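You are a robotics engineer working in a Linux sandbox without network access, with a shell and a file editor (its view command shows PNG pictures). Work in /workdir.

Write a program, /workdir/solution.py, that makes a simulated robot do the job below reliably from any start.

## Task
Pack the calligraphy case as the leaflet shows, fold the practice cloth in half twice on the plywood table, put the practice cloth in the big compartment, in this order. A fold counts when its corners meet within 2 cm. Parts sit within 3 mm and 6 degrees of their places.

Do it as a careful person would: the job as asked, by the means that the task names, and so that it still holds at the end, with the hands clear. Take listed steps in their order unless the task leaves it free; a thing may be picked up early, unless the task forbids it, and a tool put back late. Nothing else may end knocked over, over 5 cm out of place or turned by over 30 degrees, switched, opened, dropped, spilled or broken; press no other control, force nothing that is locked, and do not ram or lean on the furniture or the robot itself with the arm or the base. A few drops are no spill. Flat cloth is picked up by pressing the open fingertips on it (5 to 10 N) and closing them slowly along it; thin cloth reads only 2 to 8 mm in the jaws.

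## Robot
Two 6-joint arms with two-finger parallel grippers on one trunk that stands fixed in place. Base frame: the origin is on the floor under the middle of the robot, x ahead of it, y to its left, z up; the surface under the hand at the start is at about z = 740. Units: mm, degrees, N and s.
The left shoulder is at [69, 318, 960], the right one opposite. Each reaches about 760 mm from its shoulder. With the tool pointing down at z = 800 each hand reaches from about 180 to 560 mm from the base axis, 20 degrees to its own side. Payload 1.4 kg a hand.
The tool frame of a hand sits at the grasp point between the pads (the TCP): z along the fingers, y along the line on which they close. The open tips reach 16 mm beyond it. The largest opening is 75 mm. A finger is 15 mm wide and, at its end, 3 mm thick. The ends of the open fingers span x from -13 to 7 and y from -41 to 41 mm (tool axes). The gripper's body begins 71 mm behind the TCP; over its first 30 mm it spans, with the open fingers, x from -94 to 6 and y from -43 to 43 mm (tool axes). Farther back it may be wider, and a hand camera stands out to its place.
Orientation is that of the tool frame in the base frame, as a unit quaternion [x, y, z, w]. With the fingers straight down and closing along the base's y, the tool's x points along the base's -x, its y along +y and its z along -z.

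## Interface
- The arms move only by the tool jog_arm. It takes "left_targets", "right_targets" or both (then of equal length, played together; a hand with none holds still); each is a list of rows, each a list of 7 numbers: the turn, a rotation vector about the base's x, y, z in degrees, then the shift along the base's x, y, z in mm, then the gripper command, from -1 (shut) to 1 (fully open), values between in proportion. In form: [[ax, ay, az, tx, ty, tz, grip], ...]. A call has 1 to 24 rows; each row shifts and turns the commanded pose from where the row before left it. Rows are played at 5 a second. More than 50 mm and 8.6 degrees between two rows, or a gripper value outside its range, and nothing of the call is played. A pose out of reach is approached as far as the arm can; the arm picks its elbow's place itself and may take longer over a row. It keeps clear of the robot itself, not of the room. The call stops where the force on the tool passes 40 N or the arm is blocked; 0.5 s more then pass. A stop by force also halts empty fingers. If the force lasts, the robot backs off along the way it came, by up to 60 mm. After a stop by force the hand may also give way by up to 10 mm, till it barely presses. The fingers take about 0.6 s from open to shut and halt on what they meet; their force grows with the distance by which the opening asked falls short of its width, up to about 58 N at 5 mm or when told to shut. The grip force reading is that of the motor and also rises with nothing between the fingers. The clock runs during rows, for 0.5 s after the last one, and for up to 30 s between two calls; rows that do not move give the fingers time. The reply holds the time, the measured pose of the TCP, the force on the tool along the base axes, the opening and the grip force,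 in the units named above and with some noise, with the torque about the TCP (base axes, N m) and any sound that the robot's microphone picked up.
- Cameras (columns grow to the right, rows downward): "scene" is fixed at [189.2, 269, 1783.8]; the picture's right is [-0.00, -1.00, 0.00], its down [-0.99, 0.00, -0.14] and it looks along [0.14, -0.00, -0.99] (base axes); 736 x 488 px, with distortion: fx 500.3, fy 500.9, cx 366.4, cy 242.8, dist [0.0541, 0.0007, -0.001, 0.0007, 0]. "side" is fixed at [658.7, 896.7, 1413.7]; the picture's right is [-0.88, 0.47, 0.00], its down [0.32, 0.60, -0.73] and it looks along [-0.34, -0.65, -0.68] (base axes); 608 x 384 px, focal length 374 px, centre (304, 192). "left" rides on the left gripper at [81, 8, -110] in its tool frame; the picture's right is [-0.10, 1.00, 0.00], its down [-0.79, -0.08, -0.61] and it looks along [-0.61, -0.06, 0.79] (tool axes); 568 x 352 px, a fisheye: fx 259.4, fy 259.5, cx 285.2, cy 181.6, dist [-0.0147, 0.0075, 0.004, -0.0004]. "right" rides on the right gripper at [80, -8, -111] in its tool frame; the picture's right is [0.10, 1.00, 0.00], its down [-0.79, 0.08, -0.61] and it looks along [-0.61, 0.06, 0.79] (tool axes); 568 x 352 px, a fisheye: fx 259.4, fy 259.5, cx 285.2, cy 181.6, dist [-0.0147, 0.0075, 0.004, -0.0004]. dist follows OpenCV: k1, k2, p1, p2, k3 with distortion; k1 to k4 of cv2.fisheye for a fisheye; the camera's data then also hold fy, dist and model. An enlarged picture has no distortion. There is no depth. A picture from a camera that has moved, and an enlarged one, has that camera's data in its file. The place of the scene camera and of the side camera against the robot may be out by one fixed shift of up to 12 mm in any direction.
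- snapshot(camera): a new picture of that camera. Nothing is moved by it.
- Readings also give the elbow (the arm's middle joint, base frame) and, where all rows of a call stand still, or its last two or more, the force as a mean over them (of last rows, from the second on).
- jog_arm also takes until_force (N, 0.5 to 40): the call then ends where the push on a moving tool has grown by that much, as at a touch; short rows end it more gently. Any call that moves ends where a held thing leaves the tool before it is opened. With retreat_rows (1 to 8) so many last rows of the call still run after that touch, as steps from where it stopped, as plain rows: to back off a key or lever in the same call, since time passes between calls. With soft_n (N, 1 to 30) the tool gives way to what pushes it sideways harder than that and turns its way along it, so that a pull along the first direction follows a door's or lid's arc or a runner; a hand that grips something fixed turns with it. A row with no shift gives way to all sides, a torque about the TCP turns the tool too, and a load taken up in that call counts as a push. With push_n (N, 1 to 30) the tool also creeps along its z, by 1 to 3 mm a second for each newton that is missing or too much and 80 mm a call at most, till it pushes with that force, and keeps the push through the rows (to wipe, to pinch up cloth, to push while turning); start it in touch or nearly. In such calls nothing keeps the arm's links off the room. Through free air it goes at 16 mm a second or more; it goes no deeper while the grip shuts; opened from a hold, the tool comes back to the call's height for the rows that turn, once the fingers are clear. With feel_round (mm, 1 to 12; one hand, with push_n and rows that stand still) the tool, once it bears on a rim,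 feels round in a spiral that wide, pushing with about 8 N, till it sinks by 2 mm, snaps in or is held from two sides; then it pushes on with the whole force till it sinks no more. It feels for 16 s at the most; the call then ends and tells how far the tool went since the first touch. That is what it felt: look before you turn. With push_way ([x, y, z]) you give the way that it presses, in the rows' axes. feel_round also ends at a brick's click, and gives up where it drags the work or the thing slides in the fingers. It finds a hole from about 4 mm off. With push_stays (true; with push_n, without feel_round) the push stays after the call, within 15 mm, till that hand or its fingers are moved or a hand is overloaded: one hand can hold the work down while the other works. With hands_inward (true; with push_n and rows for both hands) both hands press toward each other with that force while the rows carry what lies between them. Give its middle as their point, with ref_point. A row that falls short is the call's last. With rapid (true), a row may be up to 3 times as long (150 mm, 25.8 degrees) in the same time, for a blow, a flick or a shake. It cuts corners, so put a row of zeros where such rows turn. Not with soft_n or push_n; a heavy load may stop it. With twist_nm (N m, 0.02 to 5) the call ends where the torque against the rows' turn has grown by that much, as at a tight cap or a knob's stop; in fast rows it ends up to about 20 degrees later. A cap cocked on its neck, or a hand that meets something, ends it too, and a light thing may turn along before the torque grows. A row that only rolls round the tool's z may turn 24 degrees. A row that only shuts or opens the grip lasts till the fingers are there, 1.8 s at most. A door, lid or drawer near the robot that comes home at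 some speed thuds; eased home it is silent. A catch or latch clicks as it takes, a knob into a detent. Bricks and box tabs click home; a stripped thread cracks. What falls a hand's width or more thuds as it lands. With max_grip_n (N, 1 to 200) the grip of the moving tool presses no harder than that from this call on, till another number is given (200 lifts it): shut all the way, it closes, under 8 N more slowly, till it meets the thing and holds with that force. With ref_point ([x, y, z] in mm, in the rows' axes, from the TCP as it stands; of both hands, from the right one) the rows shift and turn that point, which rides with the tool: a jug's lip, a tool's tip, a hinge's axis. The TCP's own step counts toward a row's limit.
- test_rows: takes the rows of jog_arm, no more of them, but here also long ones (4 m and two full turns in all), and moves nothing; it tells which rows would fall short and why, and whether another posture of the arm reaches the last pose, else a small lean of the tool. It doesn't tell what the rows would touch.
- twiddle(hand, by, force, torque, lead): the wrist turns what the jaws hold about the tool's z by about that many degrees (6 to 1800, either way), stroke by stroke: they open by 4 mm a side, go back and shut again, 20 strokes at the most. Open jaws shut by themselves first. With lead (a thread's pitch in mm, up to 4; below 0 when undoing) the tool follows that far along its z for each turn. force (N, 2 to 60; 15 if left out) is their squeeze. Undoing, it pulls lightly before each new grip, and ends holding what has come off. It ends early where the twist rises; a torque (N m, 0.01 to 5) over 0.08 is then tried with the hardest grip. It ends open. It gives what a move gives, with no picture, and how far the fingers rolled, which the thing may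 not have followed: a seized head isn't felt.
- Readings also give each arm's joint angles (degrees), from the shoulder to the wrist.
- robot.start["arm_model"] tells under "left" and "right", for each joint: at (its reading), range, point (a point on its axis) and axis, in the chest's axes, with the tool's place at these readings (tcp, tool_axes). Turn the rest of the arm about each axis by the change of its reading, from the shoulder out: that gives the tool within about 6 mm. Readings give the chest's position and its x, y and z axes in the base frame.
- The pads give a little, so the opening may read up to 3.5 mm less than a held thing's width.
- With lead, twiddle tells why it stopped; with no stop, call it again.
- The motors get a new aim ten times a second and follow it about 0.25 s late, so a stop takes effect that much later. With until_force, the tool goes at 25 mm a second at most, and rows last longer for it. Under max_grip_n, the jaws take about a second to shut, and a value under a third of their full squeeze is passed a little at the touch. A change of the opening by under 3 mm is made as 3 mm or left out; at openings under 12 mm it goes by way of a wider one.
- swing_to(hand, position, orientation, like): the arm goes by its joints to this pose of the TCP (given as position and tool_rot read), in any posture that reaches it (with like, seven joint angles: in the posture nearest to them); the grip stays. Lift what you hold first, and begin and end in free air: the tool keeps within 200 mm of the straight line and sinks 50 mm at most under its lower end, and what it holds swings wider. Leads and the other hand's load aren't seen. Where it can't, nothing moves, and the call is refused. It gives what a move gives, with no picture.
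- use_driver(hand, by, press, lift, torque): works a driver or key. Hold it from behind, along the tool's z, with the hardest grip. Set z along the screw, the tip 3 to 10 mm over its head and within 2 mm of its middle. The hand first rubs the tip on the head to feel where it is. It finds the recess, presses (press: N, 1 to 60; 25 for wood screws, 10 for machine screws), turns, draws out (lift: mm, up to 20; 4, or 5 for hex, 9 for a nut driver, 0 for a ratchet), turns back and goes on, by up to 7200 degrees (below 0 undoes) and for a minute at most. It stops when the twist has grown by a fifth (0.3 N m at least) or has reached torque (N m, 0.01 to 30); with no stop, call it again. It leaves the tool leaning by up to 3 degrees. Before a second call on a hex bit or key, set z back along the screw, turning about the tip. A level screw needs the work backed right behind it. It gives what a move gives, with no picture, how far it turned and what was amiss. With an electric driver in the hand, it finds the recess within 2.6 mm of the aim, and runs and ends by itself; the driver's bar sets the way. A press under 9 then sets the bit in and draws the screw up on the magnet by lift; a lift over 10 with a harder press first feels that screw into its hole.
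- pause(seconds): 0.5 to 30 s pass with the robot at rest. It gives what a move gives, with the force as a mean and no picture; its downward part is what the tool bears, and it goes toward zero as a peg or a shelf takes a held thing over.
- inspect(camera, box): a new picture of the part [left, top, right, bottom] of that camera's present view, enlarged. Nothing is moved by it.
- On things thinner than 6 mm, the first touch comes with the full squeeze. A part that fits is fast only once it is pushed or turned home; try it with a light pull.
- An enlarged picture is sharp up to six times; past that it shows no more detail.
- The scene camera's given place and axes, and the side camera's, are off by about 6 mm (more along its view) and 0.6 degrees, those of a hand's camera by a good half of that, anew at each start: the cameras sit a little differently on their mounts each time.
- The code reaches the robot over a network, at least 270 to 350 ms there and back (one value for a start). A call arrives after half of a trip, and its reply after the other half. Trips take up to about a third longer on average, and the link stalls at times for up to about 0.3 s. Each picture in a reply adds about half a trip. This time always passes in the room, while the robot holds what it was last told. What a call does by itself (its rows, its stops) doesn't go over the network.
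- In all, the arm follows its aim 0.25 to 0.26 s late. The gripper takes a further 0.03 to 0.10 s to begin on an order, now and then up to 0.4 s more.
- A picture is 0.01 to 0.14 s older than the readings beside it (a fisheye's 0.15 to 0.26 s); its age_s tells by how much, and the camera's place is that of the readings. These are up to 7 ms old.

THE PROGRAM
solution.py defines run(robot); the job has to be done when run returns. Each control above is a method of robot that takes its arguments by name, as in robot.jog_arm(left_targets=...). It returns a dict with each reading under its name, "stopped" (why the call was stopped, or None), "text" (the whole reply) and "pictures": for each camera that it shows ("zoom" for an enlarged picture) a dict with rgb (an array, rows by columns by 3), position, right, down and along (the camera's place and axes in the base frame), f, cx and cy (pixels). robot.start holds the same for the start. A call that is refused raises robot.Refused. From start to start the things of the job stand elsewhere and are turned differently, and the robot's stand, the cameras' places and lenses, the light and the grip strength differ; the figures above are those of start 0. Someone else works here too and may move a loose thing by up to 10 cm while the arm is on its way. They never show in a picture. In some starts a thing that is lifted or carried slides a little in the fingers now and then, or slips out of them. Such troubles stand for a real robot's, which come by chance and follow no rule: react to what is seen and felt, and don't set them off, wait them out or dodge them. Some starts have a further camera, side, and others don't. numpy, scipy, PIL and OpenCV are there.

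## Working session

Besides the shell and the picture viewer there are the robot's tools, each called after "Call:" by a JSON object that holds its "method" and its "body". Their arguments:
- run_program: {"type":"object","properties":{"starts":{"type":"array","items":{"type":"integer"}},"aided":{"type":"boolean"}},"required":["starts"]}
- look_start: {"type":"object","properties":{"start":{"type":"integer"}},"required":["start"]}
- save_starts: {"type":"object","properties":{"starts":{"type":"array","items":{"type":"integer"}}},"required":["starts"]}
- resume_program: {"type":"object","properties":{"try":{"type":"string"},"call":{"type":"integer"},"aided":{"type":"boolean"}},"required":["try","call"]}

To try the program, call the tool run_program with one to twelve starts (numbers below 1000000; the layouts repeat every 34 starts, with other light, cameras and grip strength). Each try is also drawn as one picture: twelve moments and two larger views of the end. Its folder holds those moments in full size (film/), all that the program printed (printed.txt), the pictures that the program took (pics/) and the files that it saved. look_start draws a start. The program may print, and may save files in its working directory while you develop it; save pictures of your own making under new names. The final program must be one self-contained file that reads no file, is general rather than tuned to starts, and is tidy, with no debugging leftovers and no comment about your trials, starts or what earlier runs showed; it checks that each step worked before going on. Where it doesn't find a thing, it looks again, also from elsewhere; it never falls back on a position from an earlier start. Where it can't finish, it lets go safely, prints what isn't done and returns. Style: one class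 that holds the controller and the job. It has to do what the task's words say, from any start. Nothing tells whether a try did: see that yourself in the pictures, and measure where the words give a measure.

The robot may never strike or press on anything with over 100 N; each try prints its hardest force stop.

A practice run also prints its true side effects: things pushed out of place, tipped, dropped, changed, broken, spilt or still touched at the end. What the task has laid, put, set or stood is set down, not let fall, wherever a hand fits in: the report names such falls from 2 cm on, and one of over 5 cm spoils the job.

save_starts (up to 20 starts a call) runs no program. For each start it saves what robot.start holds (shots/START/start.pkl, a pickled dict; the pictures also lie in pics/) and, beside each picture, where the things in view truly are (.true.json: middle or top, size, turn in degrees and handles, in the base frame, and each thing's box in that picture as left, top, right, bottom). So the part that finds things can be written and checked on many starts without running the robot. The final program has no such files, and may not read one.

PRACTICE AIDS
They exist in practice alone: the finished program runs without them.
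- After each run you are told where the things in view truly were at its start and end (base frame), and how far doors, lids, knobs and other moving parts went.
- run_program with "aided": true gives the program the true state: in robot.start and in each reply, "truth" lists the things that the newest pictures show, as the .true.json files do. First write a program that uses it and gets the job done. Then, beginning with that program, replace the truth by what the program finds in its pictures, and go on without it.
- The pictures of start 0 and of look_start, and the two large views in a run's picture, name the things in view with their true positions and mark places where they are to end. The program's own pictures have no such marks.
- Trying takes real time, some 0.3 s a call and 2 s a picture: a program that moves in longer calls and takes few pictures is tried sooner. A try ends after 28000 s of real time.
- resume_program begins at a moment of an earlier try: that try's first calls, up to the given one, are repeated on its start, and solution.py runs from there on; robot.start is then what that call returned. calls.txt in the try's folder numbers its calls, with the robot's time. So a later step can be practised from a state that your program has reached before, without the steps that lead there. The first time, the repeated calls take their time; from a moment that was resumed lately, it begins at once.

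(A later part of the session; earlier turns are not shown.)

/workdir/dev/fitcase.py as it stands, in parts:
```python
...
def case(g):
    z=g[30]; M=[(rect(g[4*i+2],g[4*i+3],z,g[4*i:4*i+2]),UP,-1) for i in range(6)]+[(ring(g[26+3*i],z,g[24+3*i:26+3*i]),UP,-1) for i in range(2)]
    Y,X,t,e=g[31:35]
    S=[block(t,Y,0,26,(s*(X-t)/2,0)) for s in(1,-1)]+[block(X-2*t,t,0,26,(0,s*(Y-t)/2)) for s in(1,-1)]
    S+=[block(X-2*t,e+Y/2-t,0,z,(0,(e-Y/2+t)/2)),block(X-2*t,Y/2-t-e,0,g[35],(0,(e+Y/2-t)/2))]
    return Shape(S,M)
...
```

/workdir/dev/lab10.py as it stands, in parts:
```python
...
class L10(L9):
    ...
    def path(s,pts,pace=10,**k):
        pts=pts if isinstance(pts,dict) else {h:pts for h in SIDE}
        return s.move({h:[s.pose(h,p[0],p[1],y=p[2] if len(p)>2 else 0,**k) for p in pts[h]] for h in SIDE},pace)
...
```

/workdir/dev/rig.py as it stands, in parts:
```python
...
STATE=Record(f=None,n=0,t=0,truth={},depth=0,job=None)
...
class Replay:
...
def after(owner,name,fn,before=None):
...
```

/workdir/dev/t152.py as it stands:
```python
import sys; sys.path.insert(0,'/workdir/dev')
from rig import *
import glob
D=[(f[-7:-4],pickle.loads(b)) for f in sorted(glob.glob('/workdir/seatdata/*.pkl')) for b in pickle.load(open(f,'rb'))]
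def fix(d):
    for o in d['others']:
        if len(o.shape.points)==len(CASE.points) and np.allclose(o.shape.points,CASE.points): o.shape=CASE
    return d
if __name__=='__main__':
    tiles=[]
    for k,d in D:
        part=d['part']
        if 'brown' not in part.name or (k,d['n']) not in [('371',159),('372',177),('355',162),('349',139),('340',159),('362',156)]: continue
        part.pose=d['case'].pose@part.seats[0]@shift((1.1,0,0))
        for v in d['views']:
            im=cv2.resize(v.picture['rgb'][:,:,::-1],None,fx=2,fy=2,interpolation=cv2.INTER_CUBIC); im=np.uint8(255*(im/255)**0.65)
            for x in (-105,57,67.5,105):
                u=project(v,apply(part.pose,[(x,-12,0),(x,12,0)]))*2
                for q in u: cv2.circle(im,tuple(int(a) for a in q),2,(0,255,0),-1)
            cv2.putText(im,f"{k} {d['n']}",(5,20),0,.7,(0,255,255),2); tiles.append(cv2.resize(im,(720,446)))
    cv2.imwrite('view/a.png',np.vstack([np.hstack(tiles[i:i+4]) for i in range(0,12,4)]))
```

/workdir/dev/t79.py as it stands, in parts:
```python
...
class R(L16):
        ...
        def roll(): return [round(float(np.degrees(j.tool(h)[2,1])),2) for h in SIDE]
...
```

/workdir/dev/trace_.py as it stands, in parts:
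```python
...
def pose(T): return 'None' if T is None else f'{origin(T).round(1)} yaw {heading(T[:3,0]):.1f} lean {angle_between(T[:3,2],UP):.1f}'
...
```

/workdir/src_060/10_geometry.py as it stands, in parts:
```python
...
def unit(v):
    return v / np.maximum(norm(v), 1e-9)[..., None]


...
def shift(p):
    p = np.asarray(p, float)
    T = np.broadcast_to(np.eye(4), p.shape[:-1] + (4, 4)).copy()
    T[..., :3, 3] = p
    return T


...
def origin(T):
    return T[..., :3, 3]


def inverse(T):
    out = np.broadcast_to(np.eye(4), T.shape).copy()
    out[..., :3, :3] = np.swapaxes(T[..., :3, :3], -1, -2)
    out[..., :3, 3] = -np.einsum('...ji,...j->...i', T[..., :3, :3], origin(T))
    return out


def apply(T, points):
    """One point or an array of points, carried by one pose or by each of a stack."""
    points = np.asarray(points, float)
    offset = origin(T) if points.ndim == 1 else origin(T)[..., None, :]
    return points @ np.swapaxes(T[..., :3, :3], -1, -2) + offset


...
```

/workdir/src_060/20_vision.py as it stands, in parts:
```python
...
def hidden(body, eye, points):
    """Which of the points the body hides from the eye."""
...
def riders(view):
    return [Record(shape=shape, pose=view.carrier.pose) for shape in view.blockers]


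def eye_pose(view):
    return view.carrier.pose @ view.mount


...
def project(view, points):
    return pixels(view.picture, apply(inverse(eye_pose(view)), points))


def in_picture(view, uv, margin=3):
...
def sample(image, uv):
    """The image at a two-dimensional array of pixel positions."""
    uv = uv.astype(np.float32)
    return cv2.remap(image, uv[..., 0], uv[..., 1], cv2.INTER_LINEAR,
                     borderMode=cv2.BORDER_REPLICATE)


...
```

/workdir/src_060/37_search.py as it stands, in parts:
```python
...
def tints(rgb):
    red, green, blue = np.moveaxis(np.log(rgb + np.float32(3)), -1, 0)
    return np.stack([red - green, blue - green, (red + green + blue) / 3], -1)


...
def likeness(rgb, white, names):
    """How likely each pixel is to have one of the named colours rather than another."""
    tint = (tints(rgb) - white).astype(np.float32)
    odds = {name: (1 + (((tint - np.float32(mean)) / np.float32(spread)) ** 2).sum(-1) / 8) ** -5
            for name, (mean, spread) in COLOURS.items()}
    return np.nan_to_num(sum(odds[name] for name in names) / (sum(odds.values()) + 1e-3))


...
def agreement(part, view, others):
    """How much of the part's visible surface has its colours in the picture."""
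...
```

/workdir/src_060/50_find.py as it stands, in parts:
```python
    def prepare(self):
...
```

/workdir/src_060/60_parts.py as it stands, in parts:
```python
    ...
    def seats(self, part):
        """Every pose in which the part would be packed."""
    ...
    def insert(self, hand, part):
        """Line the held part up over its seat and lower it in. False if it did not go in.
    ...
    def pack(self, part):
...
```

View /workdir/view/a.png

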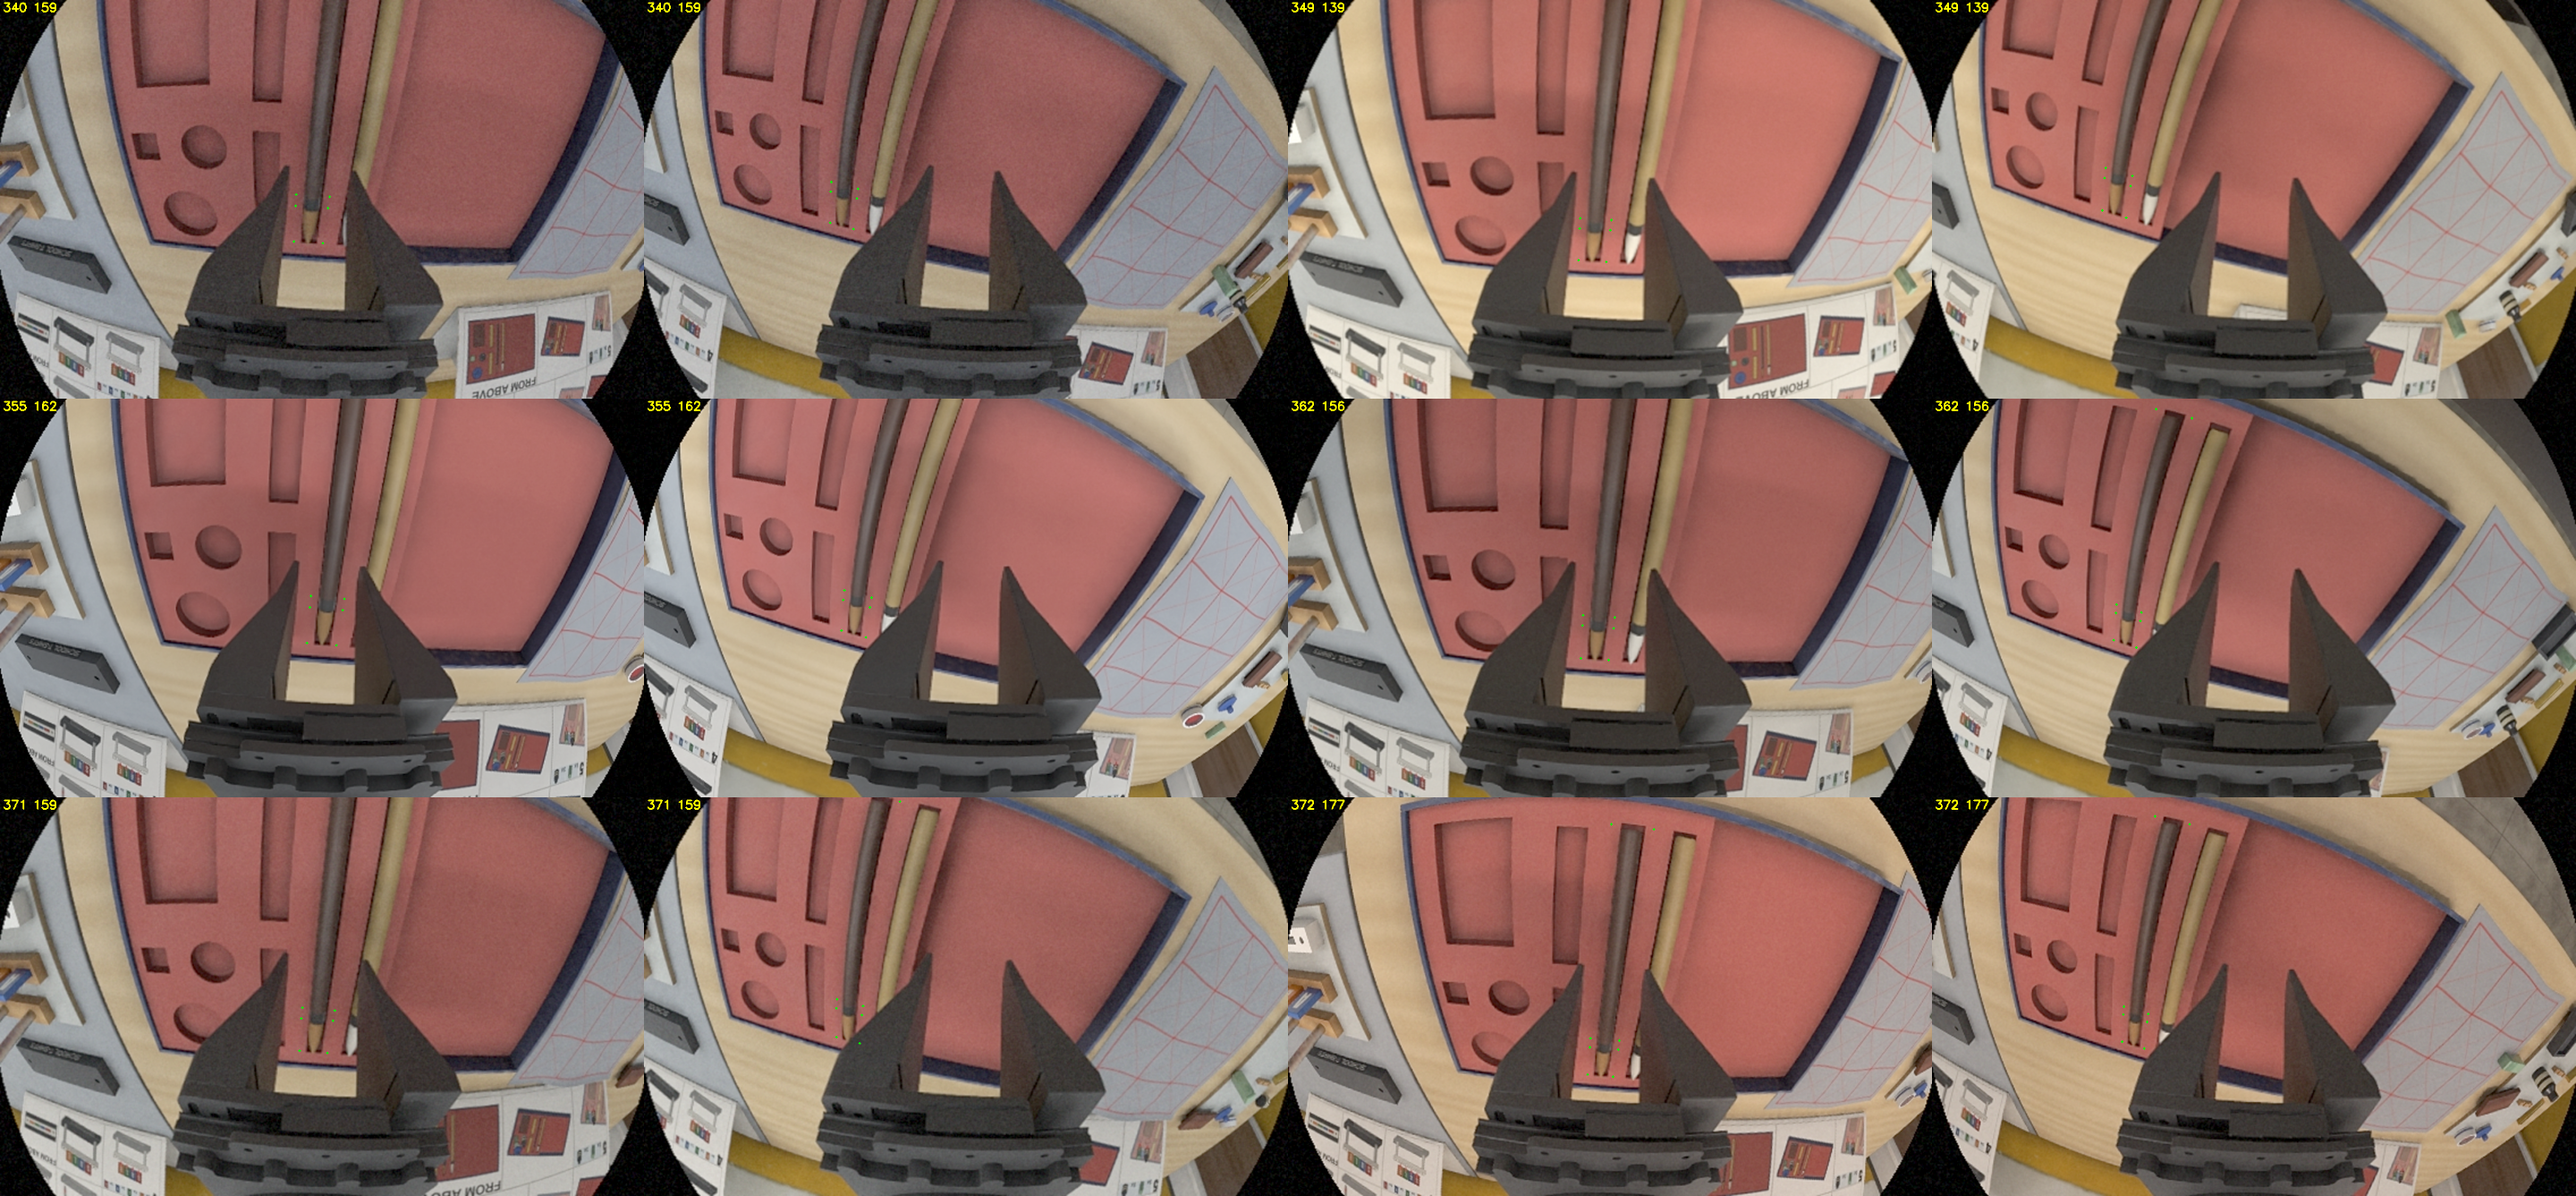

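```bash
cd /workdir; cat > dev/t153.py <<'E'
from t152 import *
def tuft_fit(part, view, others):
    xs = np.arange(-150, 150.1, 0.5)
    eye, axis = origin(eye_pose(view)), part.pose[:3, X]
    points = apply(part.pose, np.outer(xs, (1, 0, 0)))
    points += 6 * unit(np.cross(axis, np.cross(eye - points, axis)))
    uv = project(view, points)
    seen = in_picture(view, uv)
    for body in [*others, *riders(view)]:
        seen &= ~hidden(body, eye, points)
    rgb = sample(view.picture['rgb'], uv[None])[0]
    shaft, dark, tuft = (seen * likeness(rgb, view.white, [c, *SHADES.get(c, ())]) for c in (part.colours[0], 'black', part.colours[1]))
    bright = tints(rgb)[:, 2]
    best = []
    for way in (1, -1):
        def mean(v, a, b): return np.mean([np.roll(v, -way * k) for k in range(2 * a, 2 * b)], 0)
        score = mean(shaft, -40, -12) * mean(dark, -9, -1) * mean(tuft, 1, 16)
        rise = mean(bright, 0, 4) - mean(bright, -4, 0)
        k = (rise * (score > 0.6 * score.max())).argmax()
        best.append((score.max(), way, xs[k] - 0.25 * way - way * 67.5, rise[k]))
    return sorted(best)[::-1]
if __name__=='__main__':
  for k,d in D:
    part=d['part']; fix(d); part.pose=d['case'].pose@part.seats[0]@shift((1.1,0,0))
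    r=[tuft_fit(part,v,d['others']) for v in d['views']]
    print(k,d['n'],part.name[:5],' | '.join('%.2f %d %.1f r%.2f (%.2f)'%(*x[0],x[1][0]) for x in r),'true',np.array(d['true'][0][0])-np.array(d['truecase'] or [0,0,0]),d['true'][0][2],'agree',[round(float(agreement(part,v,d['others'])),2) for v in d['views']])
E
cd dev; python t153.py
```

```text
340 99 beige 0.60 1 -2.2 r1.28 (0.00) | 0.46 1 -1.8 r1.40 (0.00) true [ 0. -9. 10.] 90 agree [0.33, 0.36]
340 141 brown 0.39 1 -1.2 r0.71 (0.00) | 0.54 1 -1.8 r0.72 (0.00) true [  0. -40.  10.] 90 agree [0.43, 0.45]
340 159 brown 0.39 1 -0.8 r0.61 (0.00) | 0.41 1 -1.2 r0.59 (0.00) true [  1. -40.  10.] 90 agree [0.42, 0.45]
345 88 beige 0.43 1 -1.2 r1.21 (0.00) | 0.36 1 -1.8 r1.27 (0.00) true [ 1. -8. 10.] 90 agree [0.33, 0.35]
345 131 brown 0.53 1 -1.2 r0.63 (0.00) | 0.46 1 -0.8 r0.76 (0.00) true [  1. -38.  10.] 90 agree [0.41, 0.42]
349 92 beige 0.59 1 -1.8 r1.25 (0.00) | 0.65 1 -1.2 r1.15 (0.00) true [ 0. -8. 10.] 90 agree [0.32, 0.36]
349 139 brown 0.48 1 -1.8 r0.56 (0.00) | 0.31 1 -1.8 r0.63 (0.00) true [  0. -40.  10.] 90 agree [0.47, 0.47]
349 160 brown 0.31 1 -3.2 r0.54 (0.00) | 0.50 1 -3.2 r0.54 (0.00) true [ -1. -40.  10.] 90 agree [0.43, 0.48]
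353 92 beige 0.42 1 -2.2 r1.28 (0.00) | 0.12 1 -2.2 r1.32 (0.00) true [ 0. -8. 10.] 90 agree [0.34, 0.33]
353 140 brown 0.39 1 -0.2 r0.59 (0.00) | 0.51 1 0.2 r0.76 (0.00) true [  2. -38.  10.] 90 agree [0.42, 0.45]
353 162 brown 0.46 1 -0.2 r0.72 (0.00) | 0.00 -1 -62.2 r0.17 (0.00) true [  2. -40.  10.] 90 agree [0.44, 0.43]
355 94 beige 0.57 1 -1.8 r1.20 (0.00) | 0.48 1 -1.2 r1.46 (0.00) true [ 1. -9. 10.] 90 agree [0.31, 0.33]
355 146 brown 0.44 1 -1.8 r0.65 (0.00) | 0.68 1 -1.8 r0.72 (0.00) true [  0. -38.  10.] 90 agree [0.42, 0.49]
355 162 brown 0.36 1 -1.2 r0.61 (0.00) | 0.53 1 -1.8 r0.65 (0.00) true [  0. -39.  10.] 90 agree [0.4, 0.44]
355 184 brown 0.35 1 -3.2 r0.63 (0.00) | 0.55 1 -3.2 r0.66 (0.00) true [ -1. -38.  10.] 90 agree [0.37, 0.46]
355 209 brown 0.48 1 -1.8 r0.62 (0.00) | 0.46 1 -2.2 r0.60 (0.00) true [  0. -39.  10.] 90 agree [0.41, 0.47]
355 233 brown 0.39 1 -0.8 r0.56 (0.00) | 0.52 1 -1.8 r0.60 (0.00) true [  0. -40.  10.] 90 agree [0.44, 0.49]
356 94 beige 0.26 1 -1.8 r1.33 (0.00) | 0.26 1 -1.8 r1.32 (0.00) true [ 1. -8. 10.] 90 agree [0.35, 0.38]
356 143 brown 0.56 1 -1.2 r0.65 (0.00) | 0.56 1 -1.2 r0.70 (0.00) true [  1. -38.  10.] 90 agree [0.44, 0.44]
356 158 brown 0.41 1 -0.8 r0.65 (0.00) | 0.43 1 -0.8 r0.62 (0.00) true [  1. -39.  10.] 90 agree [0.45, 0.47]
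358 92 beige 0.46 1 -0.8 r1.24 (0.00) | 0.52 1 -0.2 r1.32 (0.00) true [ 2. -9. 10.] 90 agree [0.29, 0.34]
358 139 brown 0.45 1 -0.2 r0.69 (0.00) | 0.45 1 0.2 r0.63 (0.00) true [  2. -38.  10.] 90 agree [0.4, 0.45]
362 95 beige 0.59 1 1.2 r1.32 (0.00) | 0.39 1 1.8 r1.40 (0.00) true [ 4. -8. 10.] 90 agree [0.33, 0.34]
362 113 beige 0.41 1 -0.2 r1.30 (0.00) | 0.41 1 0.2 r1.37 (0.00) true [ 2. -8. 10.] 90 agree [0.29, 0.28]
362 156 brown 0.40 1 -0.8 r0.70 (0.00) | 0.46 1 -0.2 r0.75 (0.00) true [  2. -39.  10.] 90 agree [0.42, 0.43]
362 178 brown 0.30 1 -0.2 r0.62 (0.00) | 0.48 1 -0.2 r0.71 (0.00) true [  2. -40.  10.] 90 agree [0.42, 0.42]
366 97 beige 0.40 1 0.2 r1.14 (0.00) | 0.40 1 0.2 r1.23 (0.00) true [ 3. -8. 10.] 90 agree [0.35, 0.37]
366 141 brown 0.37 1 -1.8 r0.68 (0.00) | 0.46 1 -1.2 r0.66 (0.00) true [  0. -39.  10.] 90 agree [0.41, 0.4]
371 109 beige 0.32 1 -1.2 r1.29 (0.00) | 0.21 1 -0.8 r1.40 (0.00) true [ 1. -8. 10.] 90 agree [0.33, 0.31]
371 159 brown 0.44 1 -0.2 r0.76 (0.00) | 0.30 1 -0.8 r0.74 (0.00) true [  2. -40.  10.] 90 agree [0.43, 0.45]
372 89 beige 0.56 1 -0.8 r1.30 (0.00) | 0.17 1 -1.2 r1.41 (0.00) true [  1. -10.  10.] 90 agree [0.38, 0.33]
372 162 brown 0.25 1 -0.2 r0.72 (0.00) | 0.34 1 -0.8 r0.78 (0.00) true [  3. -39.  10.] 90 agree [0.38, 0.37]
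372 177 brown 0.30 1 -0.2 r0.73 (0.00) | 0.38 1 -0.2 r0.80 (0.00) true [  3. -39.  10.] 90 agree [0.4, 0.36]
372 200 brown 0.29 1 -3.8 r0.74 (0.00) | 0.32 1 -3.8 r0.75 (0.00) true [  0. -39.  10.] 90 agree [0.36, 0.35]
372 222 brown 0.17 1 -3.8 r0.72 (0.00) | 0.27 1 -3.2 r0.73 (0.00) true [  0. -38.  10.] 90 agree [0.36, 0.35]
372 244 brown 0.25 1 -2.8 r0.68 (0.00) | 0.25 1 -2.8 r0.75 (0.00) true [  0. -39.  10.] 90 agree [0.37, 0.34]
373 94 beige 0.50 1 0.2 r1.33 (0.00) | 0.32 1 0.8 r1.30 (0.00) true [ 3. -8. 10.] 90 agree [0.38, 0.39]
373 138 brown 0.50 1 -2.2 r0.68 (0.00) | 0.42 1 -1.2 r0.69 (0.00) true [  0. -38.  10.] 90 agree [0.4, 0.41]
373 160 brown 0.36 1 -1.2 r0.60 (0.00) | 0.35 1 -1.2 r0.62 (0.00) true [  1. -39.  10.] 90 agree [0.4, 0.41]
```

```bash
cd /workdir; cat > dev/t154.py <<'E'
import sys; sys.path.insert(0,'/workdir/dev')
from trace_ import *
import trace_,glob
from t153 import tuft_fit
trace_.save=lambda *a,**k:None
def hook(r,part,view,spot,reach,field,others,expected=None):
    if part.drop and r.merit>0.6:
        x=tuft_fit(part,view,others); loc=apply(inverse(j.case.pose),origin(part.pose))
        if abs(loc[1]+24)>20 or x[0][1]<0 or abs(x[0][2])>4: print(name[-3:],STATE.n,part.name[:5],'S' if expected is None else 'H','m%.2f'%r.merit,'%.2f %d %.1f (%.2f)'%(*x[0][:3],x[1][0]),loc.round().astype(int).tolist(),flush=True)
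after(M,'recognise',hook)
for name in sys.argv[1:]:
    d='/workdir/runs/'+name; r=Replay(d); j=Job(r); STATE.f=open('/dev/null','w')
    try: j.prepare(); j.pack(j.parts[0]); j.pack(j.parts[1])
    except (Done,RuntimeError) as e: print('done',e,STATE.n)
E
(timeout 280 python dev/t154.py 060_start{340,345,349,353,355,356} > view/o1.txt & timeout 280 python dev/t154.py 060_start{371,372,358,362,366,373} > view/o2.txt; wait); cat view/o1.txt view/o2.txt | awk '{printf "%s%s", $0, (NR%2?"   ||   ":"\n")}'
```

```text
340 6 beige S m0.94 0.42 1 0.2 (0.04) [14, 720, 24]   ||   340 8 brown S m0.92 0.31 1 -0.2 (0.00) [14, 679, 24]
340 52 beige H m0.97 0.22 1 0.2 (0.00) [15, 719, 25]   ||   340 69 beige H m0.91 0.49 1 -0.2 (0.00) [3, 135, 10]
340 73 beige H m0.92 0.43 1 -1.2 (0.00) [3, 135, 11]   ||   340 104 brown H m1.07 0.16 1 -0.2 (0.00) [15, 679, 25]
340 119 brown H m0.96 0.56 1 -0.8 (0.00) [2, 136, 11]   ||   340 123 brown H m0.91 0.57 1 -0.2 (0.00) [3, 137, 10]
345 6 beige S m0.99 0.76 1 0.2 (0.05) [14, 719, 24]   ||   345 7 brown S m1.00 0.41 1 0.2 (0.00) [14, 679, 24]
345 48 beige H m1.02 0.18 1 -0.2 (0.00) [14, 719, 24]   ||   345 66 beige H m0.96 0.41 1 -0.2 (0.00) [0, 135, 10]
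345 70 beige H m0.95 0.51 1 -0.8 (0.00) [0, 135, 10]   ||   345 92 brown H m1.11 0.18 1 -1.2 (0.00) [14, 679, 24]
345 108 brown H m1.00 0.50 1 -1.2 (0.00) [1, 136, 11]   ||   345 112 brown H m0.87 0.25 1 -0.2 (0.00) [0, 136, 10]
349 6 beige S m0.91 0.47 1 0.2 (0.04) [14, 720, 24]   ||   349 11 brown S m0.96 0.30 1 -0.2 (0.00) [14, 679, 24]
349 52 beige H m1.00 0.20 1 -0.8 (0.00) [10, 719, 24]   ||   349 69 beige H m0.97 0.23 1 -1.8 (0.00) [2, 133, 11]
349 74 beige H m0.93 0.59 1 -0.8 (0.00) [1, 133, 10]   ||   349 96 brown H m1.14 0.36 1 -0.8 (0.00) [13, 679, 24]
349 114 brown H m0.98 0.40 1 -0.2 (0.00) [1, 134, 10]   ||   349 119 brown H m0.94 0.54 1 0.2 (0.00) [1, 134, 10]
353 6 beige S m0.99 0.07 1 0.2 (0.02) [12, 709, 24]   ||   353 7 beige S m0.80 0.06 -1 -63.8 (0.02) [-51, 710, 24]
353 9 brown S m1.02 0.14 1 -11.2 (0.00) [12, 669, 24]   ||   353 50 beige H m1.03 0.24 1 -0.2 (0.00) [11, 708, 24]
353 67 beige H m0.95 0.48 1 -2.2 (0.00) [1, 135, 11]   ||   353 71 beige H m0.93 0.36 1 -0.8 (0.00) [0, 135, 11]
353 97 brown H m1.08 0.30 1 -1.2 (0.00) [11, 668, 24]   ||   353 114 brown H m1.05 0.63 1 -0.2 (0.00) [-1, 137, 12]
353 118 brown H m0.98 0.45 1 -0.2 (0.00) [0, 137, 10]   ||   355 6 beige S m0.93 0.69 1 0.2 (0.06) [14, 720, 24]
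355 10 brown S m0.96 0.29 1 0.2 (0.00) [14, 679, 24]   ||   355 53 beige H m1.03 0.48 1 -0.8 (0.00) [14, 719, 24]
355 71 beige H m0.92 0.60 1 -2.2 (0.00) [0, 97, 10]   ||   355 75 beige H m0.83 0.30 1 -0.2 (0.00) [0, 97, 10]
355 99 brown H m1.12 0.38 1 -0.8 (0.00) [14, 679, 24]   ||   355 117 brown H m1.02 0.39 1 0.2 (0.00) [-2, 97, 10]
355 121 brown H m0.97 0.35 1 -0.2 (0.00) [-2, 97, 10]   ||   355 160 brown H m0.82 0.32 1 -13.2 (0.00) [10, -40, 28]
356 6 beige S m1.00 0.71 1 0.2 (0.04) [13, 719, 24]   ||   356 7 brown S m1.01 0.35 1 0.2 (0.00) [14, 679, 24]
356 47 beige H m1.02 0.13 1 -0.2 (0.00) [12, 719, 24]   ||   356 63 beige H m0.97 0.12 1 -0.8 (0.00) [0, 137, 10]
356 67 beige H m0.96 0.27 1 -0.8 (0.00) [0, 137, 10]   ||   356 98 brown H m1.12 0.30 1 -1.2 (0.00) [14, 678, 24]
356 116 brown H m1.02 0.20 1 -0.8 (0.00) [1, 136, 10]   ||   356 120 brown H m0.96 0.57 1 -1.2 (0.00) [1, 136, 11]
371 6 beige S m0.99 0.82 1 0.2 (0.07) [13, 719, 24]   ||   371 9 brown S m0.98 0.43 1 0.2 (0.00) [14, 679, 24]
371 50 beige H m0.98 0.08 1 -0.2 (0.00) [12, 719, 24]   ||   371 69 beige H m0.97 0.19 1 -0.2 (0.00) [-1, 135, 10]
371 74 beige H m0.91 0.31 1 -0.2 (0.00) [0, 135, 10]   ||   371 80 beige H m0.94 0.40 1 -0.8 (0.00) [-1, 135, 10]
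371 83 beige H m0.93 0.28 1 -0.2 (0.00) [-1, 135, 10]   ||   371 113 brown H m1.13 0.27 1 -0.8 (0.00) [14, 679, 24]
371 130 brown H m1.00 0.29 1 -0.2 (0.00) [1, 136, 10]   ||   371 135 brown H m0.99 0.36 1 -1.2 (0.00) [1, 136, 11]
371 157 brown H m0.73 0.48 1 -24.8 (0.00) [21, -40, 26]   ||   371 157 brown S m0.74 0.46 1 -24.2 (0.00) [18, -40, 27]
371 157 brown S m0.68 0.42 -1 -0.8 (0.00) [-1, -39, 23]   ||   371 193 brown S m0.64 0.00 1 -29.2 (0.00) [30, 759, 33]
371 202 brown S m0.87 0.53 -1 -2.8 (0.00) [-3, -40, 23]   ||   371 244 brown S m0.89 0.51 -1 -3.8 (0.00) [-4, -40, 23]
371 278 brown S m0.65 0.00 1 -27.2 (0.00) [30, 763, 33]   ||   371 303 brown S m0.61 0.59 -1 -2.2 (0.00) [-2, -39, 23]
371 309 brown S m0.89 0.38 -1 -4.2 (0.00) [-4, -40, 23]   ||   done no hand can reach the brown brush where it lies 309
372 6 beige S m0.90 0.27 1 0.2 (0.00) [13, 720, 24]   ||   372 8 brown S m0.99 0.16 1 -10.8 (0.00) [14, 679, 24]
372 50 beige H m0.93 0.09 1 0.8 (0.00) [12, 720, 24]   ||   372 66 beige H m0.80 0.10 1 -0.2 (0.00) [1, 137, 10]
372 70 beige H m0.88 0.30 1 -1.2 (0.00) [1, 137, 11]   ||   372 94 brown H m1.07 0.31 1 -3.2 (0.00) [13, 680, 25]
372 112 brown H m0.86 0.21 -1 -23.8 (0.00) [-22, 134, 10]   ||   372 116 brown H m0.97 0.00 -1 -11.8 (0.00) [-15, 134, 10]
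372 127 brown S m0.78 0.20 1 0.2 (0.00) [2, 144, 10]   ||   372 142 brown H m0.89 0.15 1 -1.2 (0.00) [2, 144, 11]
372 160 brown S m0.74 0.00 1 -31.2 (0.00) [489, 734, 6]   ||   372 175 brown H m0.87 0.22 1 -5.8 (0.00) [5, -40, 23]
372 197 brown H m0.67 0.11 1 -6.8 (0.00) [2, -40, 23]   ||   372 242 brown S m0.67 0.20 -1 -2.8 (0.00) [-6, -40, 23]
372 242 brown S m0.66 0.21 1 -50.2 (0.00) [42, -40, 28]   ||   372 242 brown S m0.74 0.00 -1 -23.2 (0.00) [518, 1007, 6]
372 242 brown S m0.60 0.00 1 -50.2 (0.00) [483, 761, 6]   ||   358 6 beige S m0.92 0.07 1 0.2 (0.01) [14, 719, 24]
358 7 beige S m0.91 0.06 1 0.2 (0.01) [13, 719, 24]   ||   358 8 brown S m0.93 0.11 1 -11.2 (0.00) [14, 679, 24]
358 51 beige H m1.00 0.16 1 -0.8 (0.00) [12, 719, 24]   ||   358 70 beige H m0.98 0.33 1 -0.8 (0.00) [2, 94, 10]
358 74 beige H m0.76 0.33 1 -1.2 (0.00) [2, 94, 11]   ||   358 96 brown H m1.14 0.31 1 -2.2 (0.00) [14, 679, 24]
358 115 brown H m0.93 0.54 1 -0.8 (0.00) [-1, 94, 10]   ||   358 119 brown H m0.90 0.12 1 -0.2 (0.00) [0, 94, 10]
362 6 beige S m0.90 0.51 1 0.2 (0.19) [14, 719, 24]   ||   362 10 brown S m0.98 0.30 1 0.2 (0.00) [14, 679, 24]
362 53 beige H m0.93 0.10 1 -0.2 (0.00) [16, 719, 24]   ||   362 71 beige H m0.91 0.77 1 -0.2 (0.00) [-1, 96, 10]
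362 75 beige H m0.92 0.74 1 -1.8 (0.00) [-1, 96, 11]   ||   362 117 brown H m1.08 0.26 1 -0.8 (0.00) [14, 678, 25]
362 134 brown H m1.05 0.39 1 0.2 (0.00) [2, 95, 10]   ||   362 138 brown H m0.90 0.54 1 -0.2 (0.00) [2, 96, 11]
366 6 beige S m0.95 0.76 1 0.2 (0.06) [15, 713, 24]   ||   366 10 brown S m0.96 0.28 1 0.2 (0.00) [16, 673, 24]
366 52 beige H m1.03 0.16 1 -0.2 (0.00) [15, 713, 24]   ||   366 70 beige H m0.94 0.47 1 -0.2 (0.00) [-1, 131, 10]
366 74 beige H m0.93 0.28 1 -1.2 (0.00) [-1, 132, 11]   ||   366 101 brown H m1.14 0.31 1 -1.2 (0.00) [16, 672, 25]
366 117 brown H m1.02 0.49 1 0.2 (0.00) [0, 134, 10]   ||   366 121 brown H m0.93 0.31 1 -0.2 (0.00) [1, 134, 10]
366 139 brown S m0.61 0.46 -1 -4.2 (0.00) [-6, -39, 23]   ||   366 139 brown S m0.60 0.39 -1 64.8 (0.00) [57, -40, 29]
373 6 beige S m0.98 0.79 1 0.2 (0.14) [13, 719, 24]   ||   373 8 brown S m0.96 0.39 1 0.2 (0.00) [14, 678, 24]
373 51 beige H m0.96 0.13 1 -0.2 (0.00) [13, 718, 24]   ||   373 69 beige H m0.95 0.26 1 -0.8 (0.00) [0, 138, 10]
373 73 beige H m0.97 0.44 1 -0.8 (0.00) [-1, 138, 10]   ||   373 99 brown H m1.10 0.25 1 -0.2 (0.00) [13, 678, 24]
373 116 brown H m0.99 0.43 1 0.2 (0.00) [1, 133, 10]   ||   373 120 brown H m0.99 0.40 1 -1.2 (0.00) [0, 134, 11]
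```

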